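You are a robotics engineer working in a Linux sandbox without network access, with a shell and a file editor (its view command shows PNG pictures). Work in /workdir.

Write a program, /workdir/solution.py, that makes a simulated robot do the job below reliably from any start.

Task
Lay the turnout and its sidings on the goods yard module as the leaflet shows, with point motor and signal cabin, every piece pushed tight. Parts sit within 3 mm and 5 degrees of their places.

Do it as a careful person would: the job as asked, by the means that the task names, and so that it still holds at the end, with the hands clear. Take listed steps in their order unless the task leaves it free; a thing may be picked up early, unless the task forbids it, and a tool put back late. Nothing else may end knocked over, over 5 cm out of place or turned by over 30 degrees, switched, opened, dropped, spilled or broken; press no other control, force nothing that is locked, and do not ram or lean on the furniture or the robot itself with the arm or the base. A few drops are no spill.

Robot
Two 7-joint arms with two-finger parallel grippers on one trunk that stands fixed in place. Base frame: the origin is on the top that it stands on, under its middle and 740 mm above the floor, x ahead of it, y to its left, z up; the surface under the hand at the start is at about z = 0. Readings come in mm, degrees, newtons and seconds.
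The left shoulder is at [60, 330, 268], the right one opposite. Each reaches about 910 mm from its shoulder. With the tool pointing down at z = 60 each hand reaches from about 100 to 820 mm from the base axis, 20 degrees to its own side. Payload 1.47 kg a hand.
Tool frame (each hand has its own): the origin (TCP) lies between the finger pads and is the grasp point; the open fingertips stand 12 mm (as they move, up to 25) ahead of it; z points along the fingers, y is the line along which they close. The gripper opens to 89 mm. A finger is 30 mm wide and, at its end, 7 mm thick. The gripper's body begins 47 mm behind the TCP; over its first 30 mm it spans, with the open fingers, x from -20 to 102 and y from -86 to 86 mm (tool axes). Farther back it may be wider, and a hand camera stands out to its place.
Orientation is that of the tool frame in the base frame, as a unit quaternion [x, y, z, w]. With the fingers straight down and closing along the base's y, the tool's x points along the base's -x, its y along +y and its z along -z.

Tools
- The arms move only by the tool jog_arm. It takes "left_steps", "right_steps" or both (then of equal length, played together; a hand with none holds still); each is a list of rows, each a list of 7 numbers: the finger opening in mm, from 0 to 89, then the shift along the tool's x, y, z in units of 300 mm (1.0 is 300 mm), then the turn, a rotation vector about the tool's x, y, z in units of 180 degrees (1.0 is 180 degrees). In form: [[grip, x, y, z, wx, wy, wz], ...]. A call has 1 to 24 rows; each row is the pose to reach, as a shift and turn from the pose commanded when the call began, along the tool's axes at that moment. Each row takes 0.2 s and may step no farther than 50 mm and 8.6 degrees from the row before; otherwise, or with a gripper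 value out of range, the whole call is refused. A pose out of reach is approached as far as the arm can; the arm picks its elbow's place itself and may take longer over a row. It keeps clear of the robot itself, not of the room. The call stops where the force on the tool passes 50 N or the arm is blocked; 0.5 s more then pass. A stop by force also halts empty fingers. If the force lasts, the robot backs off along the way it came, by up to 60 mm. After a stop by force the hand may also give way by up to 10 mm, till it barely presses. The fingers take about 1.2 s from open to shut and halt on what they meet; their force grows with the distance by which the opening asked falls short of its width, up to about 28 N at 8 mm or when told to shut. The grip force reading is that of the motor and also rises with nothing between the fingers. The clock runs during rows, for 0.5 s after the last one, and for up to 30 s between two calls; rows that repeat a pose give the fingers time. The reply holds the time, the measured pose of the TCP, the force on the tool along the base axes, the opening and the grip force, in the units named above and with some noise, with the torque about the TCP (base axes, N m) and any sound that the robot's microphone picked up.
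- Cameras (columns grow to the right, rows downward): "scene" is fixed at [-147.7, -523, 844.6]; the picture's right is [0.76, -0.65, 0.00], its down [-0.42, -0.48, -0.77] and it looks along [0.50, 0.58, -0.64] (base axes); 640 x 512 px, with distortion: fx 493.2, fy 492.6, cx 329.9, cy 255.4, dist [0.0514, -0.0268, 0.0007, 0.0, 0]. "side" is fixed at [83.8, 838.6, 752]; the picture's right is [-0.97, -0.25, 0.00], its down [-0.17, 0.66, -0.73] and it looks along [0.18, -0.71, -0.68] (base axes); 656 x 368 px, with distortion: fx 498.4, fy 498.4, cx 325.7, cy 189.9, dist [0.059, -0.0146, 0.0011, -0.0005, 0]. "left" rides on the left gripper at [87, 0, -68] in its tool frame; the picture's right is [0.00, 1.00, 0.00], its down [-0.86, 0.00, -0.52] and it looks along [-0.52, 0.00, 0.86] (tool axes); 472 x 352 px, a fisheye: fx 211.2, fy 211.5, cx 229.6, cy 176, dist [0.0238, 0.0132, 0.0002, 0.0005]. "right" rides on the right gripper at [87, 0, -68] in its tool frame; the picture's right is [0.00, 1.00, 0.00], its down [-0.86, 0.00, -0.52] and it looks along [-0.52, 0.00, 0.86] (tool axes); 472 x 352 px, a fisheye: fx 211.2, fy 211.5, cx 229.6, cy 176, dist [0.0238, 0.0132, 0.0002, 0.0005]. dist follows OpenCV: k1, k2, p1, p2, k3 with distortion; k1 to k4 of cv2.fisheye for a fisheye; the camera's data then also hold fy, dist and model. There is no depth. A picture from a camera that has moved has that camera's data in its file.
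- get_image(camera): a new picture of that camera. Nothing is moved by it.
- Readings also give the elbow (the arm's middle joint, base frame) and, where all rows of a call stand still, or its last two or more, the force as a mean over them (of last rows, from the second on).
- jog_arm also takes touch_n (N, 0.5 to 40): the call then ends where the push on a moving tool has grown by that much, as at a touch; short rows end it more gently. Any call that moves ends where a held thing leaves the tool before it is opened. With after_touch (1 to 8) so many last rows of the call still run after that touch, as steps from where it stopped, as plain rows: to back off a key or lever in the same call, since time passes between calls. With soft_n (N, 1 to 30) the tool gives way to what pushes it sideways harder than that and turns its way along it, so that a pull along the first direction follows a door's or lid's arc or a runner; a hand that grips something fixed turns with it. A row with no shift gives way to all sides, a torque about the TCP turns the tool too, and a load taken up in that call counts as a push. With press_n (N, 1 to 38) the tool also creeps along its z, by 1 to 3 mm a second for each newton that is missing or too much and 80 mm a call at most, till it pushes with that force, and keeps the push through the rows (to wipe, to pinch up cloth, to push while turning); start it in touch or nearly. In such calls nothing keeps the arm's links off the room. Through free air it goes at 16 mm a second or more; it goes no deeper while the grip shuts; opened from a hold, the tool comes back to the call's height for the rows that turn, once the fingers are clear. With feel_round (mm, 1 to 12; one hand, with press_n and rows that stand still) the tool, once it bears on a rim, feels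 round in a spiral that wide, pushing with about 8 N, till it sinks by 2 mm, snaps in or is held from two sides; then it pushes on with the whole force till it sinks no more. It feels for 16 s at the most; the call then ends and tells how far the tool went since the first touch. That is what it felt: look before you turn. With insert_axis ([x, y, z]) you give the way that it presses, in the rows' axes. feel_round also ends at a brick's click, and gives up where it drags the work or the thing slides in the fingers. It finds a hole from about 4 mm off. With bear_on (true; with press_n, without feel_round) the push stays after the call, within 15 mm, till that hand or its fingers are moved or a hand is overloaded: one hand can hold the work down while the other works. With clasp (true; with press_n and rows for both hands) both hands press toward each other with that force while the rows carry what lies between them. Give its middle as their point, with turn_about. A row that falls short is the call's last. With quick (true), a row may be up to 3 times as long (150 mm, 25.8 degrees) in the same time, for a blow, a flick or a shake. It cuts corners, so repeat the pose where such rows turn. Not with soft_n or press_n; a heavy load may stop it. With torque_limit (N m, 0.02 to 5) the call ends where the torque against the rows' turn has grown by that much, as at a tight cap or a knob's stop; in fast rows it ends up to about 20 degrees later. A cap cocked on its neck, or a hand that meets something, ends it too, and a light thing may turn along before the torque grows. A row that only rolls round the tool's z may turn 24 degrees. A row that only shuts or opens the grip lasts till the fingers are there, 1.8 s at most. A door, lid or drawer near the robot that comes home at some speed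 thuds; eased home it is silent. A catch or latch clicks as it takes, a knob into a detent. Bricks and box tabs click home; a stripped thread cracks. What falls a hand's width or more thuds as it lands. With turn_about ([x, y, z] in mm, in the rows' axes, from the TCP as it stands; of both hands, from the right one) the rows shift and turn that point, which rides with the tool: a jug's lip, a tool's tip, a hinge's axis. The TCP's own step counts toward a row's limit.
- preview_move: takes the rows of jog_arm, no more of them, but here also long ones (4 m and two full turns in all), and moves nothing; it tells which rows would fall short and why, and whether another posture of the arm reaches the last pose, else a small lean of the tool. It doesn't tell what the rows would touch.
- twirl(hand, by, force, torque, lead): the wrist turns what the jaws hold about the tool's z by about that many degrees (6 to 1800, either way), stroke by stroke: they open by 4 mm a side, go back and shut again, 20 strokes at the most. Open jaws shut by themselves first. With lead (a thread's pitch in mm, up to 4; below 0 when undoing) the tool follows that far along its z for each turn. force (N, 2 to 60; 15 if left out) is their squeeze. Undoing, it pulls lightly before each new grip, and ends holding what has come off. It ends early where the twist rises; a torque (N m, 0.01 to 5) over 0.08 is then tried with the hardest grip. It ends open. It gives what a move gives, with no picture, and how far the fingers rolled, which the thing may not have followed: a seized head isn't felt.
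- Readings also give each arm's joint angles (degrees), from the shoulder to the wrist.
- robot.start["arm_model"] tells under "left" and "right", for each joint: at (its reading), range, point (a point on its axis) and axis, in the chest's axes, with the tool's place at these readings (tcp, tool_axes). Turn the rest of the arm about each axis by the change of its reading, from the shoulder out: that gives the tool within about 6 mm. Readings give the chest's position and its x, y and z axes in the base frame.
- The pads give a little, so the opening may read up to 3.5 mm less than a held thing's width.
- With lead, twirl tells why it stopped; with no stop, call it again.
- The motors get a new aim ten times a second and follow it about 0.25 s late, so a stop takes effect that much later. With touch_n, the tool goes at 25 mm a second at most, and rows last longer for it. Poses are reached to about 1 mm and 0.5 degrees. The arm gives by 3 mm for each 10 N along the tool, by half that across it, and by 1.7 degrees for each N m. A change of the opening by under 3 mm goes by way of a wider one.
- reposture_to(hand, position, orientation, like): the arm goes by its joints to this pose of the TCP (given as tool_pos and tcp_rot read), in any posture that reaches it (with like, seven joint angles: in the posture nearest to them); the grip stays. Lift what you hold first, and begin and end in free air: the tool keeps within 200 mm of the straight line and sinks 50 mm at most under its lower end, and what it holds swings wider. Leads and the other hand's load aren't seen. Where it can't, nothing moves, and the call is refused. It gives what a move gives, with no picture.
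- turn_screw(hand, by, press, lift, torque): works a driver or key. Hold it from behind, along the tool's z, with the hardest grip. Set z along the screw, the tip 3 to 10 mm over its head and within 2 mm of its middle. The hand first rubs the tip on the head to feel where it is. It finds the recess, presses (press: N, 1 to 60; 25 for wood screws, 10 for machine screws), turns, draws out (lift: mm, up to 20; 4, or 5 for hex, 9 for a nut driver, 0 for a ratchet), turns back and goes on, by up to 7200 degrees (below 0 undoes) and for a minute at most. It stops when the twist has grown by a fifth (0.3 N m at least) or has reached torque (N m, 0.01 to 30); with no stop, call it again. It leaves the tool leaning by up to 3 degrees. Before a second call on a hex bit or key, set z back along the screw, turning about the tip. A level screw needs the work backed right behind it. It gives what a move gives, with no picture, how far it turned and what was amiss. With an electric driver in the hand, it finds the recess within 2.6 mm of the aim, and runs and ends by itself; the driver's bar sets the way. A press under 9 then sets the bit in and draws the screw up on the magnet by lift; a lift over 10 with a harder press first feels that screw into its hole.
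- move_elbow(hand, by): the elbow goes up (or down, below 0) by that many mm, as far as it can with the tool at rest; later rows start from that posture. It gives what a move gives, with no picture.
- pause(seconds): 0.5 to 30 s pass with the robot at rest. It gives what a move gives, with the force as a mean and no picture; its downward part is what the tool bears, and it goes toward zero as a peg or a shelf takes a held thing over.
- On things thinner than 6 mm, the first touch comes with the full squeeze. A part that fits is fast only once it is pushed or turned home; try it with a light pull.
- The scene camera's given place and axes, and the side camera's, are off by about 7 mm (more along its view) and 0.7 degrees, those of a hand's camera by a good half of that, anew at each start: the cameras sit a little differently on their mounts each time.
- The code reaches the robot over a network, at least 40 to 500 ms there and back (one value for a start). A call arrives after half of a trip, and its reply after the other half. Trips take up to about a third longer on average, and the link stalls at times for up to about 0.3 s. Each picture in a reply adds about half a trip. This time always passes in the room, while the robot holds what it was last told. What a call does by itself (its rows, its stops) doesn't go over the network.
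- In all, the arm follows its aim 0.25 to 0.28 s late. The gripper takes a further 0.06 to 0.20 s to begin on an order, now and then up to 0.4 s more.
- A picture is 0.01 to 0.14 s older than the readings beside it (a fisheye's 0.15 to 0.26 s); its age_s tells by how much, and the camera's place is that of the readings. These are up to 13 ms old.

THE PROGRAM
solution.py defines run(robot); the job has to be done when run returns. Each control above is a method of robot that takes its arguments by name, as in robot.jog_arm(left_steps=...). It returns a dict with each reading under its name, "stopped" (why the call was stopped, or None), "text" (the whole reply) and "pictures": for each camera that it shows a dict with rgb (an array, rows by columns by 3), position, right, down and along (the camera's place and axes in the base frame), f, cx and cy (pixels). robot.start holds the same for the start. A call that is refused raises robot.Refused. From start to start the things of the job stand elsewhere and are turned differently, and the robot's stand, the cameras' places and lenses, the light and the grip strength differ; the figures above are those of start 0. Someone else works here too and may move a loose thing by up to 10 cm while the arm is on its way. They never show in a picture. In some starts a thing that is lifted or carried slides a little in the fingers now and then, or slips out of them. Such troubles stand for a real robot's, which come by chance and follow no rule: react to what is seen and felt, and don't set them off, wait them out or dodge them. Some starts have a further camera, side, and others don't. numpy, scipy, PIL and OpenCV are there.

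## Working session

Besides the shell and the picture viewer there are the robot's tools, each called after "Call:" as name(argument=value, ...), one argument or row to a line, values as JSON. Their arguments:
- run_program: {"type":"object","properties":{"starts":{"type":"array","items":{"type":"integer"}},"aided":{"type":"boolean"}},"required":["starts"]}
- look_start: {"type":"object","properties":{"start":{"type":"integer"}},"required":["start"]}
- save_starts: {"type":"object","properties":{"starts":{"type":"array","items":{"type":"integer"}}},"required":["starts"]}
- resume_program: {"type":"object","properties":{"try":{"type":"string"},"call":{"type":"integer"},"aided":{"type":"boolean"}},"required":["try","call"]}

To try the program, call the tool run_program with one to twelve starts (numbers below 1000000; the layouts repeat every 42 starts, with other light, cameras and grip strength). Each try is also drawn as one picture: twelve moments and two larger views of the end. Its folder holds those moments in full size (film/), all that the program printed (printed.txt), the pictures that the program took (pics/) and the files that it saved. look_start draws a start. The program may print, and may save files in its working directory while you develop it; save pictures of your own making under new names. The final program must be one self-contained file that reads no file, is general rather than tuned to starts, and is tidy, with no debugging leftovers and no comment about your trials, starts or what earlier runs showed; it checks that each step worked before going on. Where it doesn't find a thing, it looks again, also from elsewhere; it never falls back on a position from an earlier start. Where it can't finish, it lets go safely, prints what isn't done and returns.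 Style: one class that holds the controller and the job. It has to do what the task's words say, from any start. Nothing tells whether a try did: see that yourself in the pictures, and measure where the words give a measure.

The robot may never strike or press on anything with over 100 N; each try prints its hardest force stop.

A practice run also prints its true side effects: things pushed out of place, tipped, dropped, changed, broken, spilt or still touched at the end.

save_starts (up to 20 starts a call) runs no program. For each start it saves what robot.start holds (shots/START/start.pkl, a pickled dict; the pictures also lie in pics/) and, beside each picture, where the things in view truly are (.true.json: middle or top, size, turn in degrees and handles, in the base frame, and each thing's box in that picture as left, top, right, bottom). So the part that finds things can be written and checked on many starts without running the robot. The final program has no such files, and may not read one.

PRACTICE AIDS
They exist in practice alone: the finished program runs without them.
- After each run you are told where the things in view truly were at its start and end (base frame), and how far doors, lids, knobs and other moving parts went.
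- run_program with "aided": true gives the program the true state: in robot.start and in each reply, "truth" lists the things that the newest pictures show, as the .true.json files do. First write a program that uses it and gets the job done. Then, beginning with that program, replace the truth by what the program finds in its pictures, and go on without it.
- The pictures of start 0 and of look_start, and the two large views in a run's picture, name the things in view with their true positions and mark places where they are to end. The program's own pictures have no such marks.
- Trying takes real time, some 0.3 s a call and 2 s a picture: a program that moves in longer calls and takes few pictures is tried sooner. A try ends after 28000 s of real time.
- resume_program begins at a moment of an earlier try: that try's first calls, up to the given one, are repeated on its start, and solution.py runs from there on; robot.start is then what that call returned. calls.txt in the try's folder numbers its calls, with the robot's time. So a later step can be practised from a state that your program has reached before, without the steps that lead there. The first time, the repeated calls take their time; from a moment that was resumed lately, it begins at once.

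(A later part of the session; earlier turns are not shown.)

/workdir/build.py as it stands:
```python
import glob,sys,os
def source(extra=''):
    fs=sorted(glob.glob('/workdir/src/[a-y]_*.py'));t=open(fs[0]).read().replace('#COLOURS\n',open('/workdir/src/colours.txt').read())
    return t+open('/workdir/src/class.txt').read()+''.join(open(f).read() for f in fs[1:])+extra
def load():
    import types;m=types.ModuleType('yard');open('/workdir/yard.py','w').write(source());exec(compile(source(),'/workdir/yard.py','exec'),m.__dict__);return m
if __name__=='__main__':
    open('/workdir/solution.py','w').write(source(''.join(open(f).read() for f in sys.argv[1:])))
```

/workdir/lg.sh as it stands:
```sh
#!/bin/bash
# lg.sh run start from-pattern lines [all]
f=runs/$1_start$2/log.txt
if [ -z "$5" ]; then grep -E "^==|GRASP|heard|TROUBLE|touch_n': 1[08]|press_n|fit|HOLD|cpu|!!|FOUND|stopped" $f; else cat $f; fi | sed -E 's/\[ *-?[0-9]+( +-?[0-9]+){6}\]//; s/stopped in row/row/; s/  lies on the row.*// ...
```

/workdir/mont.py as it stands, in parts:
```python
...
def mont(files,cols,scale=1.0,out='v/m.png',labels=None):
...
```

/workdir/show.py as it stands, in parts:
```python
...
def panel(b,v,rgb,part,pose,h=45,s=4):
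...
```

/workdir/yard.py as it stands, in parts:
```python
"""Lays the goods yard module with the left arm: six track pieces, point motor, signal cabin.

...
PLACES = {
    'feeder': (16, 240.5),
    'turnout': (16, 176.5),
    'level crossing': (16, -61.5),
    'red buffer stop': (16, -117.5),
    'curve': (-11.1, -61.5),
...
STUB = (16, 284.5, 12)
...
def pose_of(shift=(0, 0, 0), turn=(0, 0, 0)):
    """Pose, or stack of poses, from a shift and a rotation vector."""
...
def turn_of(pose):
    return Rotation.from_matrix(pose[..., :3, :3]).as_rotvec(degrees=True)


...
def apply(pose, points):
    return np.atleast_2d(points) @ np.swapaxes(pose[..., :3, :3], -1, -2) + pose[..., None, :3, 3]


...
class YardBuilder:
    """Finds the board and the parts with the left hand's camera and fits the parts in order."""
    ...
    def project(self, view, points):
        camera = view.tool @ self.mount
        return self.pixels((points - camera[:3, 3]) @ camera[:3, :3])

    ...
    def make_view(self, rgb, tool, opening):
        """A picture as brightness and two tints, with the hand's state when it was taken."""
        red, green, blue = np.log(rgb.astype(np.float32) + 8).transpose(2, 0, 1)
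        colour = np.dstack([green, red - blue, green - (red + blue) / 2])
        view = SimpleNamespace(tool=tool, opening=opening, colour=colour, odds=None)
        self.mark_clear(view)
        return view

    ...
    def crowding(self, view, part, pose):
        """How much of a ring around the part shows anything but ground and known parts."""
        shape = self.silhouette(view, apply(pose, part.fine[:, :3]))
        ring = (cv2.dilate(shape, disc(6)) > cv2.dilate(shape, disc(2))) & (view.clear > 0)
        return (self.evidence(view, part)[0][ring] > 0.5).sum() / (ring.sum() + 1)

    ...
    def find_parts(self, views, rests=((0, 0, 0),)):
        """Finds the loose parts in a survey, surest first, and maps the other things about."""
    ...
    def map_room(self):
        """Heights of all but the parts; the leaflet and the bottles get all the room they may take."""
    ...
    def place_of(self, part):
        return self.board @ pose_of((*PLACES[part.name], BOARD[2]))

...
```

```bash
cd /workdir; for s in 9 10 11; do echo "#### $s"; ./lg.sh 017 $s "FOUND" 200 | grep -E "==|GRASP|TROUBLE|FOUND|fit" | tail -22; done
```

```text
#### 9
 fit lev [47, 48, 49] q1.70 s11299 d [ 0. -0.2 0. ] [0. 0. 0.3] off [ 0. -25.6 0. ] -0.5
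 fit lev [50] q1.71 s6131 d [-0.6 0.4 0. ] [0. 0. 1.5] off [ -0.6 -25.2 0. ] 1.0
 fit lev [51] q1.09 s2159 d [0.5 0.5 0. ] [ 0. 0. -1.1] off [-0.1 0.1 0. ] -1.4
== red buffer stop
 fit red [52, 53] q2.58 s10445 d [0.6 0.4 0. ] [0. 0. 0.]
 fit red [52, 53] q1.38 s5583 d [-0.8 -1.6 0. ] [0. 0. 1.4]
GRASP red(225.9 113.6 24.4) yaw 24 lean 0 w52.8 o63.8 c16 cost2.8 [ -0.2 -19.8 8.7]
 fit red [54] q2.54 s5781 d [ 0.2 -0.1 0. ] [0. 0. 0.8]
 fit red [52, 53, 54] q2.59 s16211 d [-0.1 0. 0. ] [ 0. 0. -0.2]
 fit red [55] q1.94 s7860 d [0.3 1.3 0. ] [0. 0. 0.7]
 fit red [56] q2.62 s11147 d [-3.6 0. 4.1] [-0. 0.4 0. ] off [ -3.5 -25.9 26.5] 0.0
TROUBLE found no grip for pushing the red buffer stop
FOUND board [439.9 267.5] -0.01 red(454.5 104.2 1.1) cur(322.2 94.1 -20.0) con(173.6 58.1 1.5) poi(326.0 538.5 -88.7) sig(151.0 453.7 -176.6)
== red buffer stop
 fit red [64, 65] q2.85 s11407 d [ 1.1 -0.2 0. ] [ 0. 0. -0.4] off [ -0.1 -26.5 0. ] 0.7
 fit red [64, 65] q1.71 s6867 d [-1.2 -4.6 0. ] [ 0. 0. -0.9]
TROUBLE found no grip for pushing the red buffer stop
FOUND board [439.9 267.5] -0.01 red(455.2 103.6 1.3) cur(322.6 93.4 -19.7) con(173.0 58.0 0.5) poi(325.9 538.8 -89.1) sig(150.2 453.3 -11.3)
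== red buffer stop
 fit red [73, 74] q2.81 s11297 d [0.6 0.6 0. ] [ 0. 0. -0.6] off [ -0. -26.3 0. ] 0.7
 fit red [73, 74] q1.71 s6890 d [-0.7 -5.5 0. ] [ 0. 0. -0.9]
TROUBLE found no grip for pushing the red buffer stop
#### 10
FOUND board [390. 117.5] 0.01 fee(206.5 334.5 1.1) tur(269.4 280.4 0.2) lev(214.5 99.1 27.0) red(158.9 -15.3 -32.5) cur(274.9 -25.4 14.1) con(305.8 -163.6 -21.8) poi(306.3 98.6 165.1) sig(168.1 191.4 
== feeder
 fit fee [13, 14] q2.43 s12159 d [-0.1 -1. -0. ] [0. 0. 0.2]
 fit fee [13, 14] q1.55 s7836 d [-0.3 -2.7 0. ] [0. 0. 0.9]
GRASP fee(206.4 333.4 1.3) yaw -89 lean 30 w22.0 o27.0 c18 cost11.7 [ -0. -58. 11.2]
 fit fee [15] q2.35 s4888 d [-0.5 -0.1 0. ] [0. 0. 0.3]
 fit fee [13, 14, 15] q2.42 s17011 d [0.4 0. 0. ] [ 0. 0. -0.2]
 fit fee [16] q2.38 s10039 d [ 0.7 -0.1 0. ] [0. 0. 1.1]
 fit fee [17] q2.73 s11550 d [-0. 0.3 0. ] [-3.1 0. -0. ] off [ 1. -25.8 22.5] -0.1
TROUBLE found no grip for pushing the feeder
FOUND board [390. 117.5] 0.01 fee(405.9 304.6 -0.2) tur(269.3 281.0 0.2) lev(214.5 99.1 27.5) red(158.5 -15.5 -32.6) cur(274.4 -25.1 13.9) con(305.4 -163.4 -20.2) poi(306.6 98.7 164.8) sig(167.9 191.5
== feeder
 fit fee [25, 26] q2.62 s14214 d [ 0.8 -0.7 0. ] [0. 0. 0.9] off [ 0.7 -25.6 0. ] 0.7
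 fit fee [25, 26] q1.97 s10719 d [-0.7 -3.8 0. ] [0. 0. 0.7]
TROUBLE found no grip for pushing the feeder
FOUND board [390. 117.5] 0.01 fee(405.9 304.7 0.5) tur(269.9 280.4 -0.0) lev(214.0 98.7 26.8) red(158.6 -15.8 -33.6) cur(274.9 -25.4 13.9) con(305.5 -162.7 -21.9) poi(305.4 98.4 164.6) sig(167.6 191.2
== feeder
 fit fee [34, 35] q2.62 s14268 d [ 0.7 -0.7 0. ] [0. 0. 0.3] off [ 0.8 -25.5 0. ] 0.8
 fit fee [34, 35] q1.99 s10792 d [-0.9 -3.8 0. ] [0. 0. 0.]
TROUBLE found no grip for pushing the feeder
#### 11
GRASP tur(442.7 202.3 -0.1) yaw 90 lean 15 w23.2 o34.2 c26 cost2.1 [ -0.3 -22.1 10.9]
 fit tur [25] q2.08 s15971 d [-0.1 -0.1 0. ] [0. 0. 0.2] off [ 0.2 -26.5 0. ] 0.1
 fit tur [26] q2.07 s16350 d [1.2 3.3 0. ] [0. 0. 0.2] off [0.8 3.8 0. ] -0.1
== level crossing
 fit lev [27, 28] q2.39 s11261 d [0.2 0.3 0. ] [0. 0. 1.1]
 fit lev [27, 28] q1.93 s9032 d [-0.2 -0.7 0. ] [0. 0. 1.2]
GRASP lev(220.3 141.0 -25.0) yaw -25 lean 0 w62.8 o73.8 c16 cost3.0 [ 0.2 -24.8 8.7]
 fit lev [29] q2.23 s6380 d [ 0.4 -0.4 0. ] [0. 0. 1.]
 fit lev [27, 28, 29] q2.34 s17555 d [-0.2 0.2 0. ] [ 0. 0. -0.4]
 fit lev [30] q1.87 s9522 d [0.9 0.8 0. ] [ 0. 0. -1.2]
 fit lev [31] q2.13 s12258 d [-5.9 -0. 9.4] [-0. -6.4 0. ]
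TROUBLE found no grip for pushing the level crossing
FOUND board [439.9 167.7] 0.01 lev(453.9 55.2 -0.2) red(261.7 -8.9 -20.1) cur(339.0 -9.3 9.3) con(191.5 -62.2 20.5) poi(171.5 226.1 -78.8) sig(86.7 102.1 -66.5)
== level crossing
 fit lev [39, 40] q1.88 s8962 d [ 1.7 -0.8 0. ] [0. 0. 0.4] off [ -0.4 -27.3 0. ] 0.2
 fit lev [39, 40] q1.45 s6912 d [-1.7 -1.6 0. ] [ 0. 0. -0.3]
TROUBLE found no grip for pushing the level crossing
FOUND board [439.9 167.7] 0.01 lev(454.4 54.9 -0.6) red(261.3 -9.1 -20.8) cur(339.4 -9.7 9.4) con(191.5 -62.0 20.4) poi(171.4 226.2 -78.8) sig(86.8 102.0 -66.9)
== level crossing
 fit lev [47, 48] q1.82 s8677 d [ 1. -0.3 0. ] [0. 0. 0.7] off [ -0.6 -27.1 0. ] 0.1
 fit lev [47, 48] q1.42 s6738 d [-1. -2.2 0. ] [0. 0. 0.2]
TROUBLE found no grip for pushing the level crossing
```

```bash
cd /workdir; free -m; nproc; cat /sys/fs/cgroup/memory.max /sys/fs/cgroup/memory.peak /sys/fs/cgroup/memory.events 2>/dev/null; ls -la --time-style=full-iso runs/017_start2 runs/017_start1 | cut -c20-; grep -h -B3 "did not get down" runs/017*/log.txt | grep -E "touch" | cut -c1-200
```

```text
               total        used        free      shared  buff/cache   available
Mem:            3987         401        3266          13         577        3585
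Swap:              0           0           0
2


 agent     4096 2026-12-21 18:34:09.689810547 +0000 .
 agent     4096 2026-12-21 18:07:26.670349799 +0000 ..
 agent     7977 1970-01-01 00:00:00.000000000 +0000 calls.txt
 agent     4096 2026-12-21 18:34:09.593810543 +0000 film
 agent  1507800 1970-01-01 00:00:00.000000000 +0000 film.png
 agent    31700 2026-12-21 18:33:30.629809200 +0000 log.txt
 agent     4096 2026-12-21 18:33:25.609809027 +0000 pics
 agent      410 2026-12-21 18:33:30.629809200 +0000 printed.txt
 agent 43401548 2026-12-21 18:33:30.745809204 +0000 shots.pkl
 agent    59320 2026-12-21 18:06:43.720446713 +0000 solution.py



 agent    4096 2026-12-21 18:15:02.917771024 +0000 .
 agent    4096 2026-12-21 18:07:26.670349799 +0000 ..
 agent    2277 1970-01-01 00:00:00.000000000 +0000 calls.txt
 agent    4096 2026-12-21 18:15:02.429771007 +0000 film
 agent 1450941 1970-01-01 00:00:00.000000000 +0000 film.png
 agent    7253 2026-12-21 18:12:07.405764975 +0000 log.txt
 agent    4096 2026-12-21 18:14:39.669770223 +0000 pics
 agent      88 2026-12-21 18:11:28.077763620 +0000 printed.txt
 agent   59320 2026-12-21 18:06:01.627611741 +0000 solution.py
   jog 451 {'touch_n': 4} [355.1, 6.4, 29.1] [-0.5 -0.3  1.3] [ 47  15   0 136   0  29 139] F [-0.6, -0.3, 0.2] o 26.8 ["stopped in row 14  lies on the row's line, as far along as the tool got"]
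   jog 177 {'touch_n': 4} [345.2, 358.8, 28.1] [0.8 0.5 0.9] [  -4   -8   -2  166   -1   22 -103] F [-1.1, 0.2, 0.7] o 41.2 ["stopped in row 14  lies on the row's line, as far along as the tool got"]
   jog 276 {'touch_n': 4} [345.2, 358.9, 28.2] [1.  0.1 1. ] [ -6  -8   0 166   1  22  75] F [1.1, 0.4, 0.0] o 41.0 ["stopped in row 14  lies on the row's line, as far along as the tool got"]
   jog 166 {'touch_n': 4} [300.5, 184.6, 28.6] [ 0.7 -0.6  1.3] [ 30  -9   1 167   0  22 119] F [-1.5, 1.1, 1.5] o 38.0 ["stopped in row 14  lies on the row's line, as far along as the tool got"]
   jog 158 {'touch_n': 4} [346.8, 426.4, 28.3] [ 0.  -0.2  1.1] [ -18   -5   -1  163   -1   22 -107] F [-0.2, 0.9, 1.0] o 41.4 ["stopped in row 14  lies on the row's line, as far along as the tool got
   jog 228 {'touch_n': 4} [345.9, 425.9, 28.0] [-0.8  0.   0.8] [-18  -5   0 163   0  22  72] F [0.0, -0.3, 0.5] o 40.5 ["stopped in row 14  lies on the row's line, as far along as the tool got"]
```

```bash
cd /workdir; cat t2.py t4.py t5.py off.py; ls runs/017_start2/pics | head -5; cat runs/017_start2/pics/$(ls runs/017_start2/pics | grep json | tail -1)
```

```text
from off import *
import sys
Y.FLOOR=float(sys.argv[1])
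for s in (0,2,5,10,16,22):
    b,S,V,T,ok=setup(s);sv=[V[f's{i}'] for i in range(6)]
    b.parts['stub'].pose=b.board@pose_of((16,284.5,12));b.parts['stub'].seated=True
    o=b.search;L=[]
    def srch(part,*a):
        F=[o(part,*a)];n=part.name
        L.append('%s '%(n[:3])+' '.join('%.1f%s'%(f.quality,next((m[:2] for m in sorted(T,key=lambda m:b.parts[m].long) if length(apply(f.pose,part.middle)-apply(T[m],b.parts[m].middle))[0]<(15 if m==n else 60 if b.parts[m].long else 30)),'??')) for f in sorted(F,key=lambda f:-f.quality)[:3]));return F[0]
    b.search=srch
    t=time.time();b.find_parts(sv);print(s,round(time.time()-t,1),' | '.join(L));out=[]
    for n in T:
        p=b.parts[n]
        if p.pose is None: out.append(n+' NONE');continue
        d=np.linalg.inv(T[n])@p.pose;out.append('%s %.1f %.1f %.0f'%(n[:3],*(apply(d,p.middle)[0]-p.middle)[:2],turn_of(d)[2]))
    print('    ',' | '.join(out))
# offline planning on the true layouts
from off import *
from lay import things
import types,sys
def offline(s):
    st=pickle.load(open(f'shots/{s}/start.pkl','rb'));r=types.SimpleNamespace(start=st)
    if not hasattr(offline,'b'): offline.b=YardBuilder(r)
    b=offline.b;L=things(s);T=truths(b,L)
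    oil=[t for t in L if t['name'].startswith('oil')]
    ys=[t['centre'] for t in L if t['name'].startswith('oil')]
    return b,T,L
if __name__=='__main__':
  for s in map(int,sys.argv[1:]):
    b,T,L=offline(s);st=pickle.load(open(f'shots/{s}/start.pkl','rb'))
    oil=[t['centre'] for t in L if t['name'].startswith('oil')]
    if oil: bx,by=(390 if oil[0][0]<415 else 440),oil[0][1]-84-285+0
    else:
        ab=[t['centre'] for t in L if 'footing' in t['name']];bx,by=440,max(a[1] for a in ab)+381
    b.board=pose_of((bx,by,0));b.parts['stub'].pose=b.board@pose_of(STUB)
    for n in PLACES: b.parts[n].pose=T[n]
    b.map_room();out=[];t=time.time()
    for n in PLACES:
        p=b.parts[n];pl=b.place_of(p);tg=pose_of((0,-RUN_UP,0))@pl if n in TRACK_LENGTH else pl
        G=list(b.grips(p));g=b.choose_grip(p,G,tg,p.middle)
        def d(g,P):
            P=P@g.pose;return '%.0f/%d w%.0f+%.0f c%.1f'%(np.degrees(np.arctan2(-P[0,1],P[1,1])),g.lean,g.width,g.opening-g.width,g.cost)
        o=n[:3]+' '+(d(g,tg) if g else 'NONE')
        if not g:
            g=b.choose_grip(p,G,p.pose,p.middle);o+=' pick '+(d(g,p.pose) if g else 'NONE!!')+' spots%d'%len(b.free_spots(p))
        if n in TRACK_LENGTH and s==0:
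            p.pose=tg;g=b.choose_grip(p,[g for g in b.grips(p) if g.width<25 and g.contact>22],pl,np.array([0,-24,0]));o+=' push '+d(g,pl)+' s%.0f'%g.centre[1]
        p.pose=pl;out.append(o)
    print(s,bx,by,'%.0fs'%(time.time()-t),' | '.join(out),flush=True)
from t4 import *
b,T,L=offline(0);b.board=pose_of((440,300,0));b.parts['stub'].pose=b.board@pose_of(STUB)
for n in list(PLACES)[:4]: b.parts[n].pose=b.place_of(b.parts[n])
b.map_room();p=b.parts['curve'];pl=b.place_of(p);p.pose=pose_of((-4.3,-26,0))@pl
G=[g for g in b.grips(p) if g.bend==1 and g.width<25 and g.contact>20];b.map_heights(p)
for g in G:
    if g.lean==0 and g.pose[1,0]>0: print(g.centre.round(1),round(g.width,1),round(g.contact),[b.clearance(pl@g.pose,b.outline(g.width+k)) for k in (6,5,4)])
import build,pickle,numpy as np,cv2,time
from scipy.spatial.transform import Rotation as Rot
Y=build.load();globals().update({k:v for k,v in Y.__dict__.items() if not k.startswith('__')})
np.set_printoptions(suppress=True,linewidth=200)
TN=dict(zip(('feeder','turnout','level','red','curved','concrete','point','signal'),PLACES))
def toolpose(p): return pose_of(p['left_tool_pos'],Rot.from_quat(p['left_tcp_rot']).as_rotvec(degrees=True))
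_models={}
def blank(p):
    import copy
    b=YardBuilder.__new__(YardBuilder);b.lens=p;b.posts=np.array([[60,330,0],[0,0,0.]])
    c=np.eye(4);c[:3]=np.array([p['right'],p['down'],p['along'],p['position']]).T
    b.mount=np.linalg.inv(toolpose(p))@c;b.mount=pose_of(b.mount[:3,3],turn_of(b.mount))
    if not _models: _models.update({n:b.model(n) for n in [*PLACES,'stub']})
    b.parts={n:copy.copy(m) for n,m in _models.items()}
    return b
def views_of(b,S): return {k:b.make_view(p['rgb'],toolpose(p),p['left_opening']) for k,p in S.items() if p['model']=='fisheye'}
def truthpose(b,t):
    n=TN[t['name'].split()[0]];P=b.parts[n].fine[:,:3];c=(P.min(0)+P.max(0))/2
    T=pose_of([*t['centre'][:2],t['foot_top_z'][0]],(0,0,t['yaw']+(90 if n[:3] in('poi','sig') else 0)))
    return T@pose_of([-c[0],-c[1],0])
def truths(b,L): return {TN[t['name'].split()[0]]:truthpose(b,t) for t in L if t['name'].split()[0] in TN and 'cloth' not in t['name']}
def setup(s):
    S=pickle.load(open(f'runs/014_start{s}/shots.pkl','rb'));b=blank(S['s0']);V=views_of(b,S);sv=[V[f's{i}'] for i in range(6)]
    b.find_table_tint(sv);ok=b.find_board(sv);ok2=b.calibrate([v for k,v in V.items() if len(k)==2])
    T=truths(b,[t for p in S.values() for t in p['truth']])
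    return b,S,V,T,(ok,ok2)
if __name__=='__main__':
    for s in (0,2,5,10,16,22):
        t=time.time();b,S,V,T,ok=setup(s);print(s,ok,b.board[:2,3].round(2),turn_of(b.board)[2].round(2),b.mount[:3,3].round(1),round(time.time()-t,1))
    ims=[]
    for k in ('s3','red','l1'):
        im=S[k]['rgb'][...,::-1]*(0.5+0.5*V[k].clear[...,None]);im=np.ascontiguousarray(im.astype(np.uint8));im[V[k].clear==0,0]+=90;ims.append(im)
    S1=pickle.load(open('runs/013_start1/shots.pkl','rb'));b=blank(S1['end0']);V=views_of(b,S1)
    for k in ('point_closed','signal_closed','signal_above'):
        im=S1[k]['rgb'][...,::-1]*(1+0.*V[k].clear[...,None]);im=np.ascontiguousarray(im.astype(np.uint8));im[V[k].clear==0,0]+=60;ims.append(im)
    from mont import mont;mont(ims,3,1.2)
000_left.json
000_left.png
000_right.json
000_right.png
000_scene.json
{"position": [245.4, -59.6, 264.8], "right": [1.0, 0.0019, -0.0022], "down": [0.0026, -0.9321, 0.362], "along": [-0.0014, -0.362, -0.9321], "f": 211.2, "cx": 229.6, "cy": 176.0, "fy": 211.5, "dist": [0.0238, 0.0132, 0.0002, 0.0005], "model": "fisheye", "age_s": 0.178}
```

```bash
cd /workdir; cat mont.py show.py; cat > rp.py <<'E'
# replay helpers on a dev run's shots
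from off import *
import types,sys,resource
def replay(run,s):
    D=pickle.load(open(f'runs/{run}_start{s}/shots.pkl','rb'))
    st=pickle.load(open('shots/0/start.pkl','rb')) if 'start' not in D else D['start']
    b=YardBuilder(types.SimpleNamespace(start=st));b.lens=D['lens'];b.mount=D['mount'];b.board=D['board'];b.table_tint=D['tint']
    b.parts['stub'].pose=b.board@pose_of(STUB);b.parts['stub'].seated=True
    S=D['shots'];V=lambda i:b.make_view(S[i]['rgb'],S[i]['tool'],S[i]['opening'])
    return b,S,V
def roomim(b,k=0):
    h=b.heights[150:850,150:1400,k];im=cv2.applyColorMap(np.uint8(np.minimum(h*3.,255)),cv2.COLORMAP_TURBO);return np.ascontiguousarray(im[::-1,::-1])
E
cat > t6.py <<'E'
from rp import *
from mont import mont
ims=[]
for s in (9,10,11):
    b,S,V=replay('017',s);t=time.time();b.find_parts([V(i) for i in range(7)]);b.map_room();print(time.time()-t,resource.getrusage(0).ru_maxrss/1e3);ims.append(roomim(b))
mont(ims,2,0.6)
E
OMP_NUM_THREADS=1 python t6.py
```

```text
import cv2,sys,numpy as np
def mont(files,cols,scale=1.0,out='v/m.png',labels=None):
    ims=[]
    for i,f in enumerate(files):
        im=cv2.imread(f) if isinstance(f,str) else f
        im=cv2.resize(im,None,fx=scale,fy=scale,interpolation=cv2.INTER_CUBIC if scale>1 else cv2.INTER_AREA)
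        if labels: cv2.putText(im,str(labels[i]),(4,16),0,0.55,(0,255,255),2)
        ims.append(im)
    H=max(i.shape[0] for i in ims);W=max(i.shape[1] for i in ims)
    rows=(len(ims)+cols-1)//cols
    M=np.zeros((rows*H,cols*W,3),np.uint8)
    for k,im in enumerate(ims):
        r,c=divmod(k,cols);M[r*H:r*H+im.shape[0],c*W:c*W+im.shape[1]]=im
    cv2.imwrite(out,M)
from off import *
from mont import mont
PAL=np.random.default_rng(3).integers(60,255,(20,3))
def panel(b,v,rgb,part,pose,h=45,s=4):
    u,w=b.project(v,apply(pose,part.middle)[0]).round().astype(int)
    cut=lambda im:cv2.resize(cv2.getRectSubPix(np.ascontiguousarray(im),(2*h+1,2*h+1),(float(u),float(w))),None,fx=s,fy=s,interpolation=cv2.INTER_CUBIC)
    a=np.clip(cut(rgb[...,::-1])*(150/np.percentile(rgb,70)),0,255).astype(np.uint8)
    ms=np.unique(part.fine[:,6]).astype(int);o=b.material_odds(v)[ms].max(0)
    c=cv2.applyColorMap(cut(((o+3)/6*255).astype(np.uint8)),cv2.COLORMAP_JET)
    p=b.visible(part,part.fine,pose,v);q=(b.project(v,apply(pose,p[:,:3]))-[u-h,w-h]+.5)*s-.5
    lab=np.zeros(a.shape[:2],np.uint8)
    for (x,y),m in zip(q,p[:,6]): cv2.circle(lab,(int(round(x)),int(round(y))),1,1,-1)
    lab=cv2.erode(cv2.morphologyEx(lab,cv2.MORPH_CLOSE,disc(6)),disc(0));cs=cv2.findContours(lab,cv2.RETR_EXTERNAL,cv2.CHAIN_APPROX_NONE)[0]
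    cv2.drawContours(a,cs,-1,(255,0,255),1);cv2.drawContours(c,cs,-1,(255,255,255),1)
    return np.hstack([a,c])
if __name__=='__main__':
    ims=[]
    for s in (2,16):
        b,S,V,T,ok=setup(s)
        for v in V.values(): b.mark_clear(v)
        for n,P in T.items(): b.parts[n].pose=P
        for k in ('feeder','curved','concrete','point'):
            part=b.parts[TN[k]];t=time.time();e=b.evidence(V[k],part);t1=time.time();f=b.refine(part,part.pose,[(V[k],e)],(1,1,0,0,0,1));print(t1-t,time.time()-t1)
            ims.append(panel(b,V[k],S[k]['rgb'],part,f.pose))
    mont(ims,2,1.0)
12.528051137924194 552.14
9.017350673675537 552.14
10.75812816619873 573.876
```

View /workdir/v/m.png

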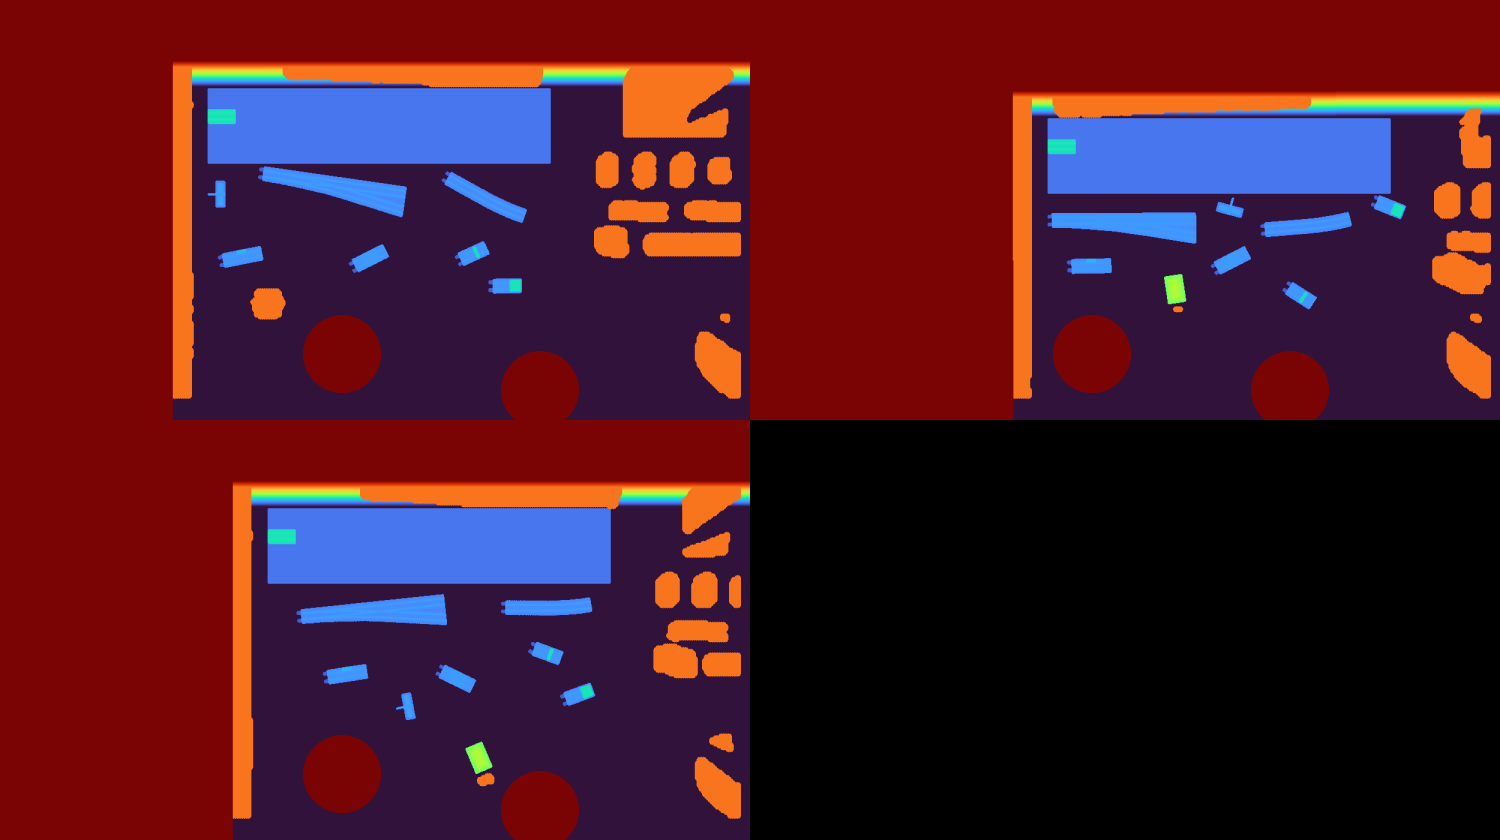

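```bash
cd /workdir; echo "### 23"; ./lg.sh 017 23 "== feeder" 12 all; echo "### 22"; ./lg.sh 017 22 "== curve" 200 all | grep -B4 -A1 -E '!!|TROUBLE|GRASP poi' | cut -c1-170 | head -60
```

```text
### 23
== feeder
 rep 85 [197.7, 238.1, 77.6] 1.0 F [0.3, -0.1, 0.2] o 88.6 
 rep 89 [285.3, 331.8, 55.3] 2.0 F [-0.2, 0.4, 0.0] o 88.6 
 fit fee [13, 14] q2.41 s12151 d [ 0. -0.4 0. ] [ 0. 0. -0.]
 fit fee [13, 14] q1.44 s7374 d [-0.1 -1.4 0. ] [ 0. 0. -0.2]
GRASP fee(164.3 340.6 25.8) yaw -64 lean 60 w22.0 o36.0 c21 cost5.4 [ -0. -31.7 12.6]
TROUBLE found no way to the feeder
 jog 96 [285.2, 331.5, 55.4] [ 0.4 -0.2 0.2] F [-0.4, -0.2, 0.3] o 88.6 
 jog 97 [283.8, 331.7, 128.5] [-1. 0. -1.5] F [0.4, 0.6, -0.8] o 88.6 
 jog 98 [284.1, 331.5, 129.7] [-0.7 -0.2 -0.3] F [0.2, -0.9, -0.1] o 88.6 
 rep 102 [252.8, 644.6, 184.0] 1.0 F [0.8, -0.9, -0.3] o 88.6 
 rep 105 [252.3, 514.6, 183.4] 0.0 F [0.0, 0.2, 0.6] o 88.6 
### 22
 jog 398 {'t': 4} [269.5, -8.1, 27.8] [-0.4 -0.1 0. ] F [0.4, -0.1, 0.3] o 32.7 
 jog 400 [269.6, -8.1, 27.9] [-0.3 -0.1 0.1] F [-0.2, -0.4, -0.9] o 21.9 
 CLOSED
 fit cur [44] q1.49 s10955 d [-0.1 1. 0. ] [ 0. 0. -1.]
 !! the curve slipped out of the fingers
 jog 406 [269.6, -7.2, 83.2] [-0.3 0.8 0. ] F [-0.6, 0.0, -0.7] o 16.0 
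TROUBLE the curve slipped out of the fingers
 jog 408 {'t': 3} [269.6, -7.5, 82.9] [-0.3 0.5 57.6] F [0.6, -0.1, -0.2] o 11.8 ['row 1 (left hand): the held thing left the tool; the commanded pose is now the measured
--
 rep 649 [236.9, 261.3, 61.4] 0.0 F [0.2, -0.3, 0.0] o 32.8 
 rep 655 [102.4, 152.4, 72.3] 1.0 F [1.1, 0.0, -0.3] o 32.8 
 fit poi [66, 67] q2.55 s6382 d [ 0.5 -0.2 0. ] [0. 0. 0.]
 fit poi [66, 67] q2.30 s5764 d [-0.4 0.1 0. ] [ 0. 0. -0.]
GRASP poi(102.2 230.2 -164.5) yaw 106 lean -30 w14.0 o25.0 c16 cost10.8 [ 0. -13.9 10.7]
 !! reposture_to was refused: it found no way there; nothing moved
 rep 657 [102.7, 152.4, 72.3] 142.0 F [-0.2, -0.2, 0.0] o 32.8 
TROUBLE found no way to the point motor
 jog 663 [102.3, 152.6, 72.3] [ 0.1 -0.1 -0.2] F [0.6, 0.3, 0.0] o 40.9 
--
 rep 718 [190.1, 168.3, 61.3] 1.0 F [0.0, -0.2, -0.1] o 88.9 
 rep 730 [149.8, 168.0, 78.5] 2.0 F [0.3, 0.2, 0.0] o 88.9 
 fit poi [75, 76] q2.61 s6418 d [0.2 0.4 0. ] [ 0. 0. -0.1]
 fit poi [75, 76] q2.32 s5730 d [-0.2 -0.4 0. ] [ 0. 0. -0.2]
GRASP poi(102.5 229.9 -164.5) yaw 106 lean -30 w14.0 o25.0 c16 cost12.8 [ -0. -13.9 10.7]
 rep 742 [93.4, 239.1, 92.2] 1.0 F [0.6, 0.3, 0.4] o 88.9 
--
 jog 757 [92.8, 238.9, 32.5] [-0.2 -0.3 0.6] F [0.4, 0.4, -0.4] o 13.9 
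 CLOSED
 fit poi [78] q2.24 s2868 d [ 0.4 -0.1 0. ] [0. 0. 1.4]
 jog 762 [92.6, 238.9, 45.5] [ -0.4 -0.3 -162. ] F [0.1, -0.7, -0.2] o 13.9 ["left hand out of reach, approached as far as the arm can: row 1 (row 1: the arm would meet t
 !! the point motor slipped out of the fingers
 rep 766 [180.1, 126.2, 207.4] 0.0 F [0.5, 0.6, -0.2] o 3.3 ['heard: thud']
```

```bash
cd /workdir; echo "### 27"; ./lg.sh 017 27 "== concrete" 60 | cut -c1-150 | head -30; echo "### 15"; ./lg.sh 017 15 "== turnout" 200 all | grep -B4 -E '!!|TROUBLE' | cut -c1-170; echo "### 4";  ./lg.sh 017 4 "== point" 200 all | grep -B3 -E 'GRASP poi|TROUBLE' | cut -c1-170
```

```text
### 27
== concrete buffer stop
 fit con [68, 69] q2.53 s10421 d [-0.1 -0.9 0. ] [0. 0. 0.8]
 fit con [68, 69] q0.89 s3678 d [ 0.1 -5.5 0. ] [0. 0. 0.4]
GRASP con(252.6 8.1 4.5) yaw 94 lean 0 w22.0 o36.0 c28 cost1.4 [ 0. -24. 9.]
 fit con [70] q2.13 s3652 d [0.4 0.6 0. ] [0. 0. 0.1]
 fit con [68, 69, 70] q2.39 s13846 d [-0.2 -0.3 0. ] [0. 0. 0.]
 fit con [71] q1.93 s4669 d [ 0.1 -0.1 0. ] [0. 0. 0.3]
 fit con [72] q1.07 s2523 d [ 0. -1.7 1.3] [-5.3 0. 0. ] off [ -0.9 -28.1 23.7] 0.1
 HOLD q0 0.94
 jog 782 {'t': 3} [411.3, 14.4, 40.3] [-0.7 -0.3 4.1] F [-0.1, -0.3, 1.2] o 22.0 ["row 21
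GRASP con(411.3 20.3 0.1) yaw -90 lean 0 w22.0 o33.0 c28 cost1.3 [ 0. -24. 9.]
 fit con [73] q3.01 s5874 d [ 0.2 -0.6 0. ] [0. 0. 0.1] off [ -0.5 -26.9 0. ] 0.2
 jog 810 {'t': 10} [412.6, 30.2, 39.9] [0.6 0.2 0.1] F [-0.2, 0.5, 0.3] o 21.9 
 jog 814 {'t': 10} [411.4, 33.3, 40.4] [ -0.6 -19.7 0.6] F [-0.2, -1.5, 0.2] o 21.9 ["row 12
 jog 816 {'t': 10} [415.2, 30.9, 40.0] [1.7 0.9 0.2] F [0.7, 0.6, 2.4] o 21.9 
 jog 820 {'t': 10} [412.6, 33.1, 40.0] [ -0.9 -19.9 0.2] F [-1.3, -1.7, 1.4] o 21.9 ["row 11
 jog 821 {'t': 10} [413.2, 31.5, 40.0] [2.7 1.5 0.2] F [0.1, 1.8, 2.7] o 21.9 
 jog 825 {'t': 10} [409.1, 33.5, 39.9] [ -1.4 -19.5 0.1] F [-1.2, -2.1, 1.3] o 21.9 ["row 11
 jog 827 {'t': 10} [417.5, 31.5, 39.8] [2.5 1.5 0. ] F [-2.3, 0.7, 2.4] o 21.9 
 jog 831 {'t': 10} [416.7, 33.1, 40.1] [ 1.7 -19.9 0.3] F [-0.6, -0.6, 2.3] o 21.9 ["row 11
 jog 833 {'t': 10} [412.8, 31.8, 39.9] [3.8 1.8 0.1] F [1.2, 1.5, 4.7] o 21.9 
 jog 836 {'t': 10} [407.5, 33.8, 39.9] [ -1.5 -19.2 0.1] F [-2.1, -1.8, 3.7] o 21.9 ["row 11
 fit con [74] q2.81 s5515 d [ 1.6 -0.8 0. ] [0. 0. 0.6] off [-2.9 -8. 0. ] 0.3
TROUBLE the concrete buffer stop did not snap into its place
FOUND board [440. 267.5] -0.0 con(409.7 39.4 2.4) poi(180.7 526.0 -61.9) sig(205.3 324.1 -86.6)
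== concrete buffer stop
 fit con [82, 83] q2.69 s11062 d [-0.5 0.2 0. ] [ 0. 0. -1.8] off [-2.6 -6.9 0. ] 0.6
 fit con [82, 83] q1.40 s5758 d [ 0.1 -10. 0. ] [ 0. 0. -2.3]
GRASP con(409.3 39.6 0.6) yaw -89 lean 0 w22.0 o33.0 c28 cost1.3 [ -0. -24. 9.]
 fit con [84] q2.80 s5439 d [-0.2 -1.1 0. ] [ 0. 0. -0.3] off [-2.8 -8.1 0. ] 0.3
### 15
 fit tur [25] q2.75 s11033 d [ 0. -1.1 0. ] [ 0. 0. -0.5] off [ 0.1 -26.9 0. ] -0.4
 jog 208 [455.3, 499.3, 82.1] [-0.9 -0. -0.7] F [0.6, 0.1, 0.2] o 33.5 
 jog 213 {'t': 4} [456.2, 499.4, 42.7] [-0. 0.1 -0.1] F [0.6, 0.3, 0.2] o 33.5 
 jog 215 [456.1, 499.4, 42.9] [-0.1 0.1 0.1] F [-0.3, -0.5, -0.7] o 12.8 
TROUBLE the fingers did not close on the turnout as expected
--
 jog 538 [247.0, 184.9, 30.8] [ 0.3 -0.2 0. ] F [-0.1, 1.3, -0.3] o 22.0 
 CLOSED
 fit red [50] q2.48 s6241 d [ 0.4 -0.8 0. ] [0. 0. 0.1]
 jog 544 [245.8, 185.2, 54.9] [-0.9 0.1 -0.9] F [-1.2, 0.3, -0.5] o 22.0 
 !! the red buffer stop slipped out of the fingers
### 4
 rep 617 [197.2, 246.0, 72.3] 2.0 F [-0.3, 0.9, -0.1] o 32.9 
 fit poi [55, 56] q2.34 s5866 d [-0.4 0.1 0. ] [ 0. 0. -0.1]
 fit poi [55, 56] q2.14 s5388 d [ 0.5 -0.2 0. ] [ 0. 0. -0.2]
GRASP poi(222.5 348.0 -159.9) yaw -160 lean -30 w42.0 o53.0 c18 cost4.0 [-0.9 -0. 11.4]
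--
 jog 646 [220.3, 347.1, 31.3] [-0.1 -0.1 0.5] F [0.2, 0.0, -0.5] o 42.3 
 CLOSED
 fit poi [58] q2.40 s5544 d [0.1 0.1 0. ] [ 0. 0. -1.]
TROUBLE found no way to carry the point motor
--
 rep 717 [197.1, 245.6, 72.2] 0.0 F [0.2, -0.6, 0.3] o 88.8 
 fit poi [66, 67] q2.36 s5898 d [-0.6 -0.2 0. ] [0. 0. 0.2]
 fit poi [66, 67] q2.14 s5350 d [0.7 0.1 0. ] [0. 0. 0.]
GRASP poi(222.6 347.7 -160.0) yaw -160 lean -15 w42.0 o53.0 c18 cost5.0 [-0.6 -0. 11. ]
```

```bash
cd /workdir; for f in runs/01[67]*/log.txt; do echo $f $(grep -E "fit (sig|poi) \[[0-9]+, [0-9]+\] " $f | awk '{print $2,$5,$6}' | head -8); done; ./lg.sh 017 27 "== concrete" 60 | cut -c1-150 | sed -n '31,38p'
cat > t6.py <<'E'
from rp import *
from show import panel,mont
ims=[]
b,S,V=replay('017',9);vs=[V(i) for i in range(7)];o=b.search
def srch(part,*a):
    f=o(part,*a);print(part.name,round(f.quality,2),apply(f.pose,part.middle)[0].round(),turn_of(f.pose)[2].round());return f
b.search=srch;b.find_parts(vs)
p=b.parts['signal cabin'];P=pose_of((151,453.5,0),(0,0,-176.6))
for i in (1,2,3): ims.append(panel(b,vs[i],S[i]['rgb'],p,P));print(b.crowding(vs[i],p,P))
b,S,V=replay('017',0);p=b.parts['signal cabin']
for i,s in enumerate(S):
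    if s['tag']=='signal cabin' and len(ims)<6: ims.append(panel(b,V(i),s['rgb'],p,S[i+2]['poses'][p.name]))
mont(ims,2,1)
E
OMP_NUM_THREADS=1 python t6.py
```

```text
runs/016_start3/log.txt poi q2.51 s6256 poi q2.27 s5669 sig q2.49 s14030 sig q2.37 s13338
runs/016_start5/log.txt
runs/016_start7/log.txt
runs/016_start8/log.txt poi q2.26 s5867 poi q2.12 s5501 poi q2.23 s5801 poi q2.06 s5372 sig q2.30 s13381 sig q2.24 s12990
runs/017_start0/log.txt poi q2.28 s5871 poi q2.08 s5348 sig q2.68 s13888 sig q2.61 s13579
runs/017_start1/log.txt poi q2.46 s6107 poi q2.23 s5524 sig q2.67 s15567 sig q2.49 s14492
runs/017_start10/log.txt
runs/017_start11/log.txt
runs/017_start15/log.txt
runs/017_start2/log.txt
runs/017_start22/log.txt poi q2.55 s6382 poi q2.30 s5764 poi q2.61 s6418 poi q2.32 s5730
runs/017_start23/log.txt
runs/017_start27/log.txt poi q2.36 s5947 poi q2.16 s5465 poi q2.44 s6220 sig q2.44 s14577 sig q2.31 s13773
runs/017_start4/log.txt poi q2.34 s5866 poi q2.14 s5388 poi q2.36 s5898 poi q2.14 s5350 sig q2.52 s13288 sig q2.38 s12577
runs/017_start6/log.txt poi q2.36 s6122 poi q2.18 s5652 sig q2.61 s15239 sig q2.42 s14138
runs/017_start9/log.txt
 fit con [82, 83, 84] q2.71 s16306 d [0.1 0.8 0. ] [0. 0. 0.1] off [-2.7 -7.2 0. ] 0.4
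 fit con [85] q1.28 s3954 d [ 0.4 -0.9 0. ] [0. 0. 1.2] off [-2.3 -8.1 0. ] 1.6
 jog 933 {'t': 10} [412.7, 29.7, 40.1] [ 0.7 -0.1 0.3] F [-0.5, -0.6, 0.1] o 21.9 
 jog 938 {'t': 10} [411.5, 40.4, 40.7] [ -0.5 -12.4 0.9] F [-0.8, -2.1, -0.1] o 21.9 ['heard: snap', "row 19
 fit con [86] q2.38 s4641 d [ 0.4 -1.7 0. ] [ 0. 0. -0.4] off [-0. -2.2 0. ] -0.5
== point motor
 fit poi [87, 88] q2.36 s5947 d [-0. 0.4 0. ] [ 0. 0. -0.2]
 fit poi [87, 88] q2.16 s5465 d [ 0.1 -0.4 0. ] [ 0. 0. -0.3]
turnout 1.91 [335. 326.   8.] -8.0
curve 1.79 [319.  91.   8.] -20.0
feeder 2.33 [222. 496.   8.] 11.0
level crossing 2.38 [220. 283.   8.] 27.0
red buffer stop 2.47 [227. 111.   8.] 25.0
concrete buffer stop 2.28 [173.  53.  10.] 1.0
point motor 2.43 [326. 533.   8.] -89.0
signal cabin 0.2 [143. 461.  21.] 87.0
signal cabin 0.2 [143. 461.  21.] 87.0
signal cabin 0.2 [143. 461.  21.] 87.0
0.0
0.0
0.0
```

View /workdir/v/m.png

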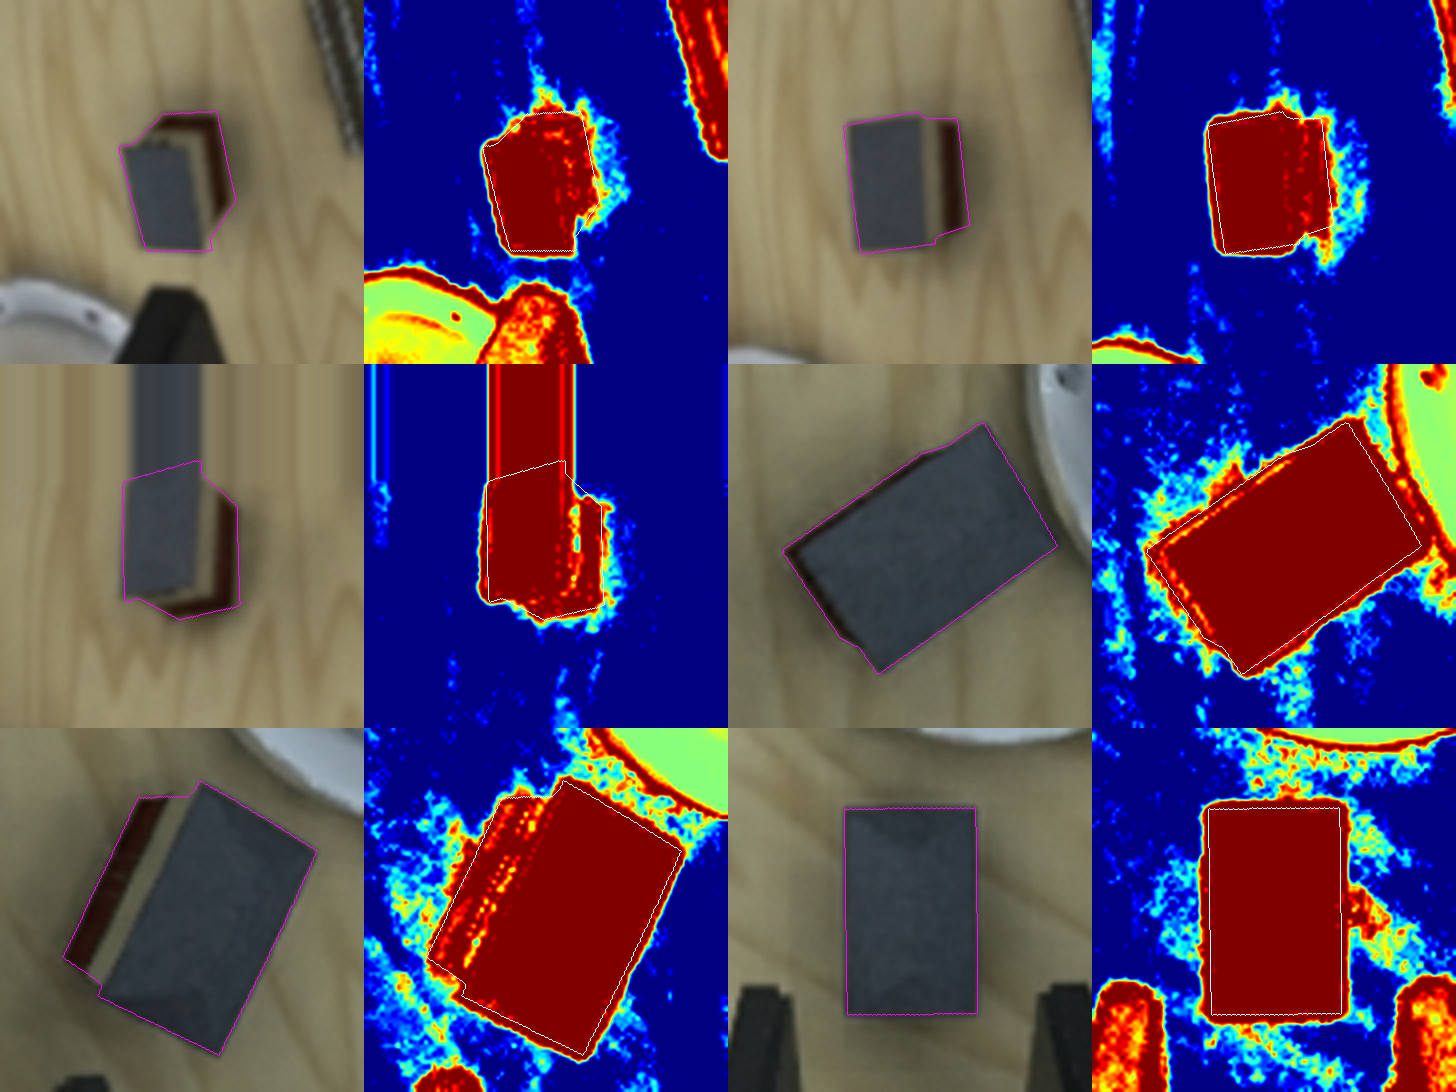

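```bash
cd /workdir; ./lg.sh 017 27 "== curve" 60 | cut -c1-150 | sed -n '9,17p'
cat > t6.py <<'E'
from rp import *
from mont import mont
b,S,V=replay('017',27);ims=[]
p=b.parts['curve'];P=b.place_of(p)
for n in list(PLACES)[:5]: b.parts[n].pose=b.place_of(b.parts[n])
for i in (67,72,73,74,83,86):
    v=V(i);u,w=b.project(v,apply(P,(-17,-140,8))[0]);im=cv2.resize(cv2.getRectSubPix(S[i]['rgb'][...,::-1].copy(),(121,91),(float(u),float(w))),None,fx=4,fy=4,interpolation=cv2.INTER_CUBIC)
    for q in b.project(v,apply(P,[(-17+sx*11,-y,z) for sx in(-1,1) for y in (140,) for z in (0,14.5)])): cv2.circle(im,tuple(((q-[u-60,w-45]+.5)*4).astype(int).tolist()),2,(255,0,255),-1)
    ims.append(im)
mont(ims,3,1)
E
OMP_NUM_THREADS=1 python t6.py
```

```text
 HOLD q0 1.99
 jog 675 {'t': 3} [413.3, 110.2, 39.7] [ 0.1 -0.3 3.8] F [0.6, 1.1, -0.8] o 21.9 ["row 21
GRASP cur(416.0 114.1 -0.2) yaw 80 lean 0 w22.1 o29.1 c29 cost3.4 [-10.2 -61. 9.3]
 fit cur [66] q2.74 s12865 d [-0.1 -0.9 0. ] [ 0. 0. -1.7] off [ -4.3 -26.9 0. ] -1.9
 jog 705 {'t': 10} [416.0, 133.3, 40.1] [-0.8 -0.2 -0.2] F [-0.4, -0.5, -0.3] o 21.9 
 jog 709 {'t': 10} [416.7, 136.7, 41.0] [ -3.9 -19.5 0.7] F [0.4, -0.7, 0.2] o 21.9 ["row 10
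 jog 710 {'t': 10} [418.7, 134.2, 40.4] [0.4 0.9 0.1] F [0.0, 0.9, 0.8] o 21.9 
 jog 716 {'t': 10} [419.8, 143.3, 40.1] [ -2.3 -12.6 -0.2] F [0.1, -0.6, 1.4] o 21.9 ['heard: snap', "row 17
 jog 717 [420.2, 143.3, 39.9] [ 0.4 0. -0.2] F [-0.6, 0.1, -0.3] o 29.4 ['heard: pop']
```

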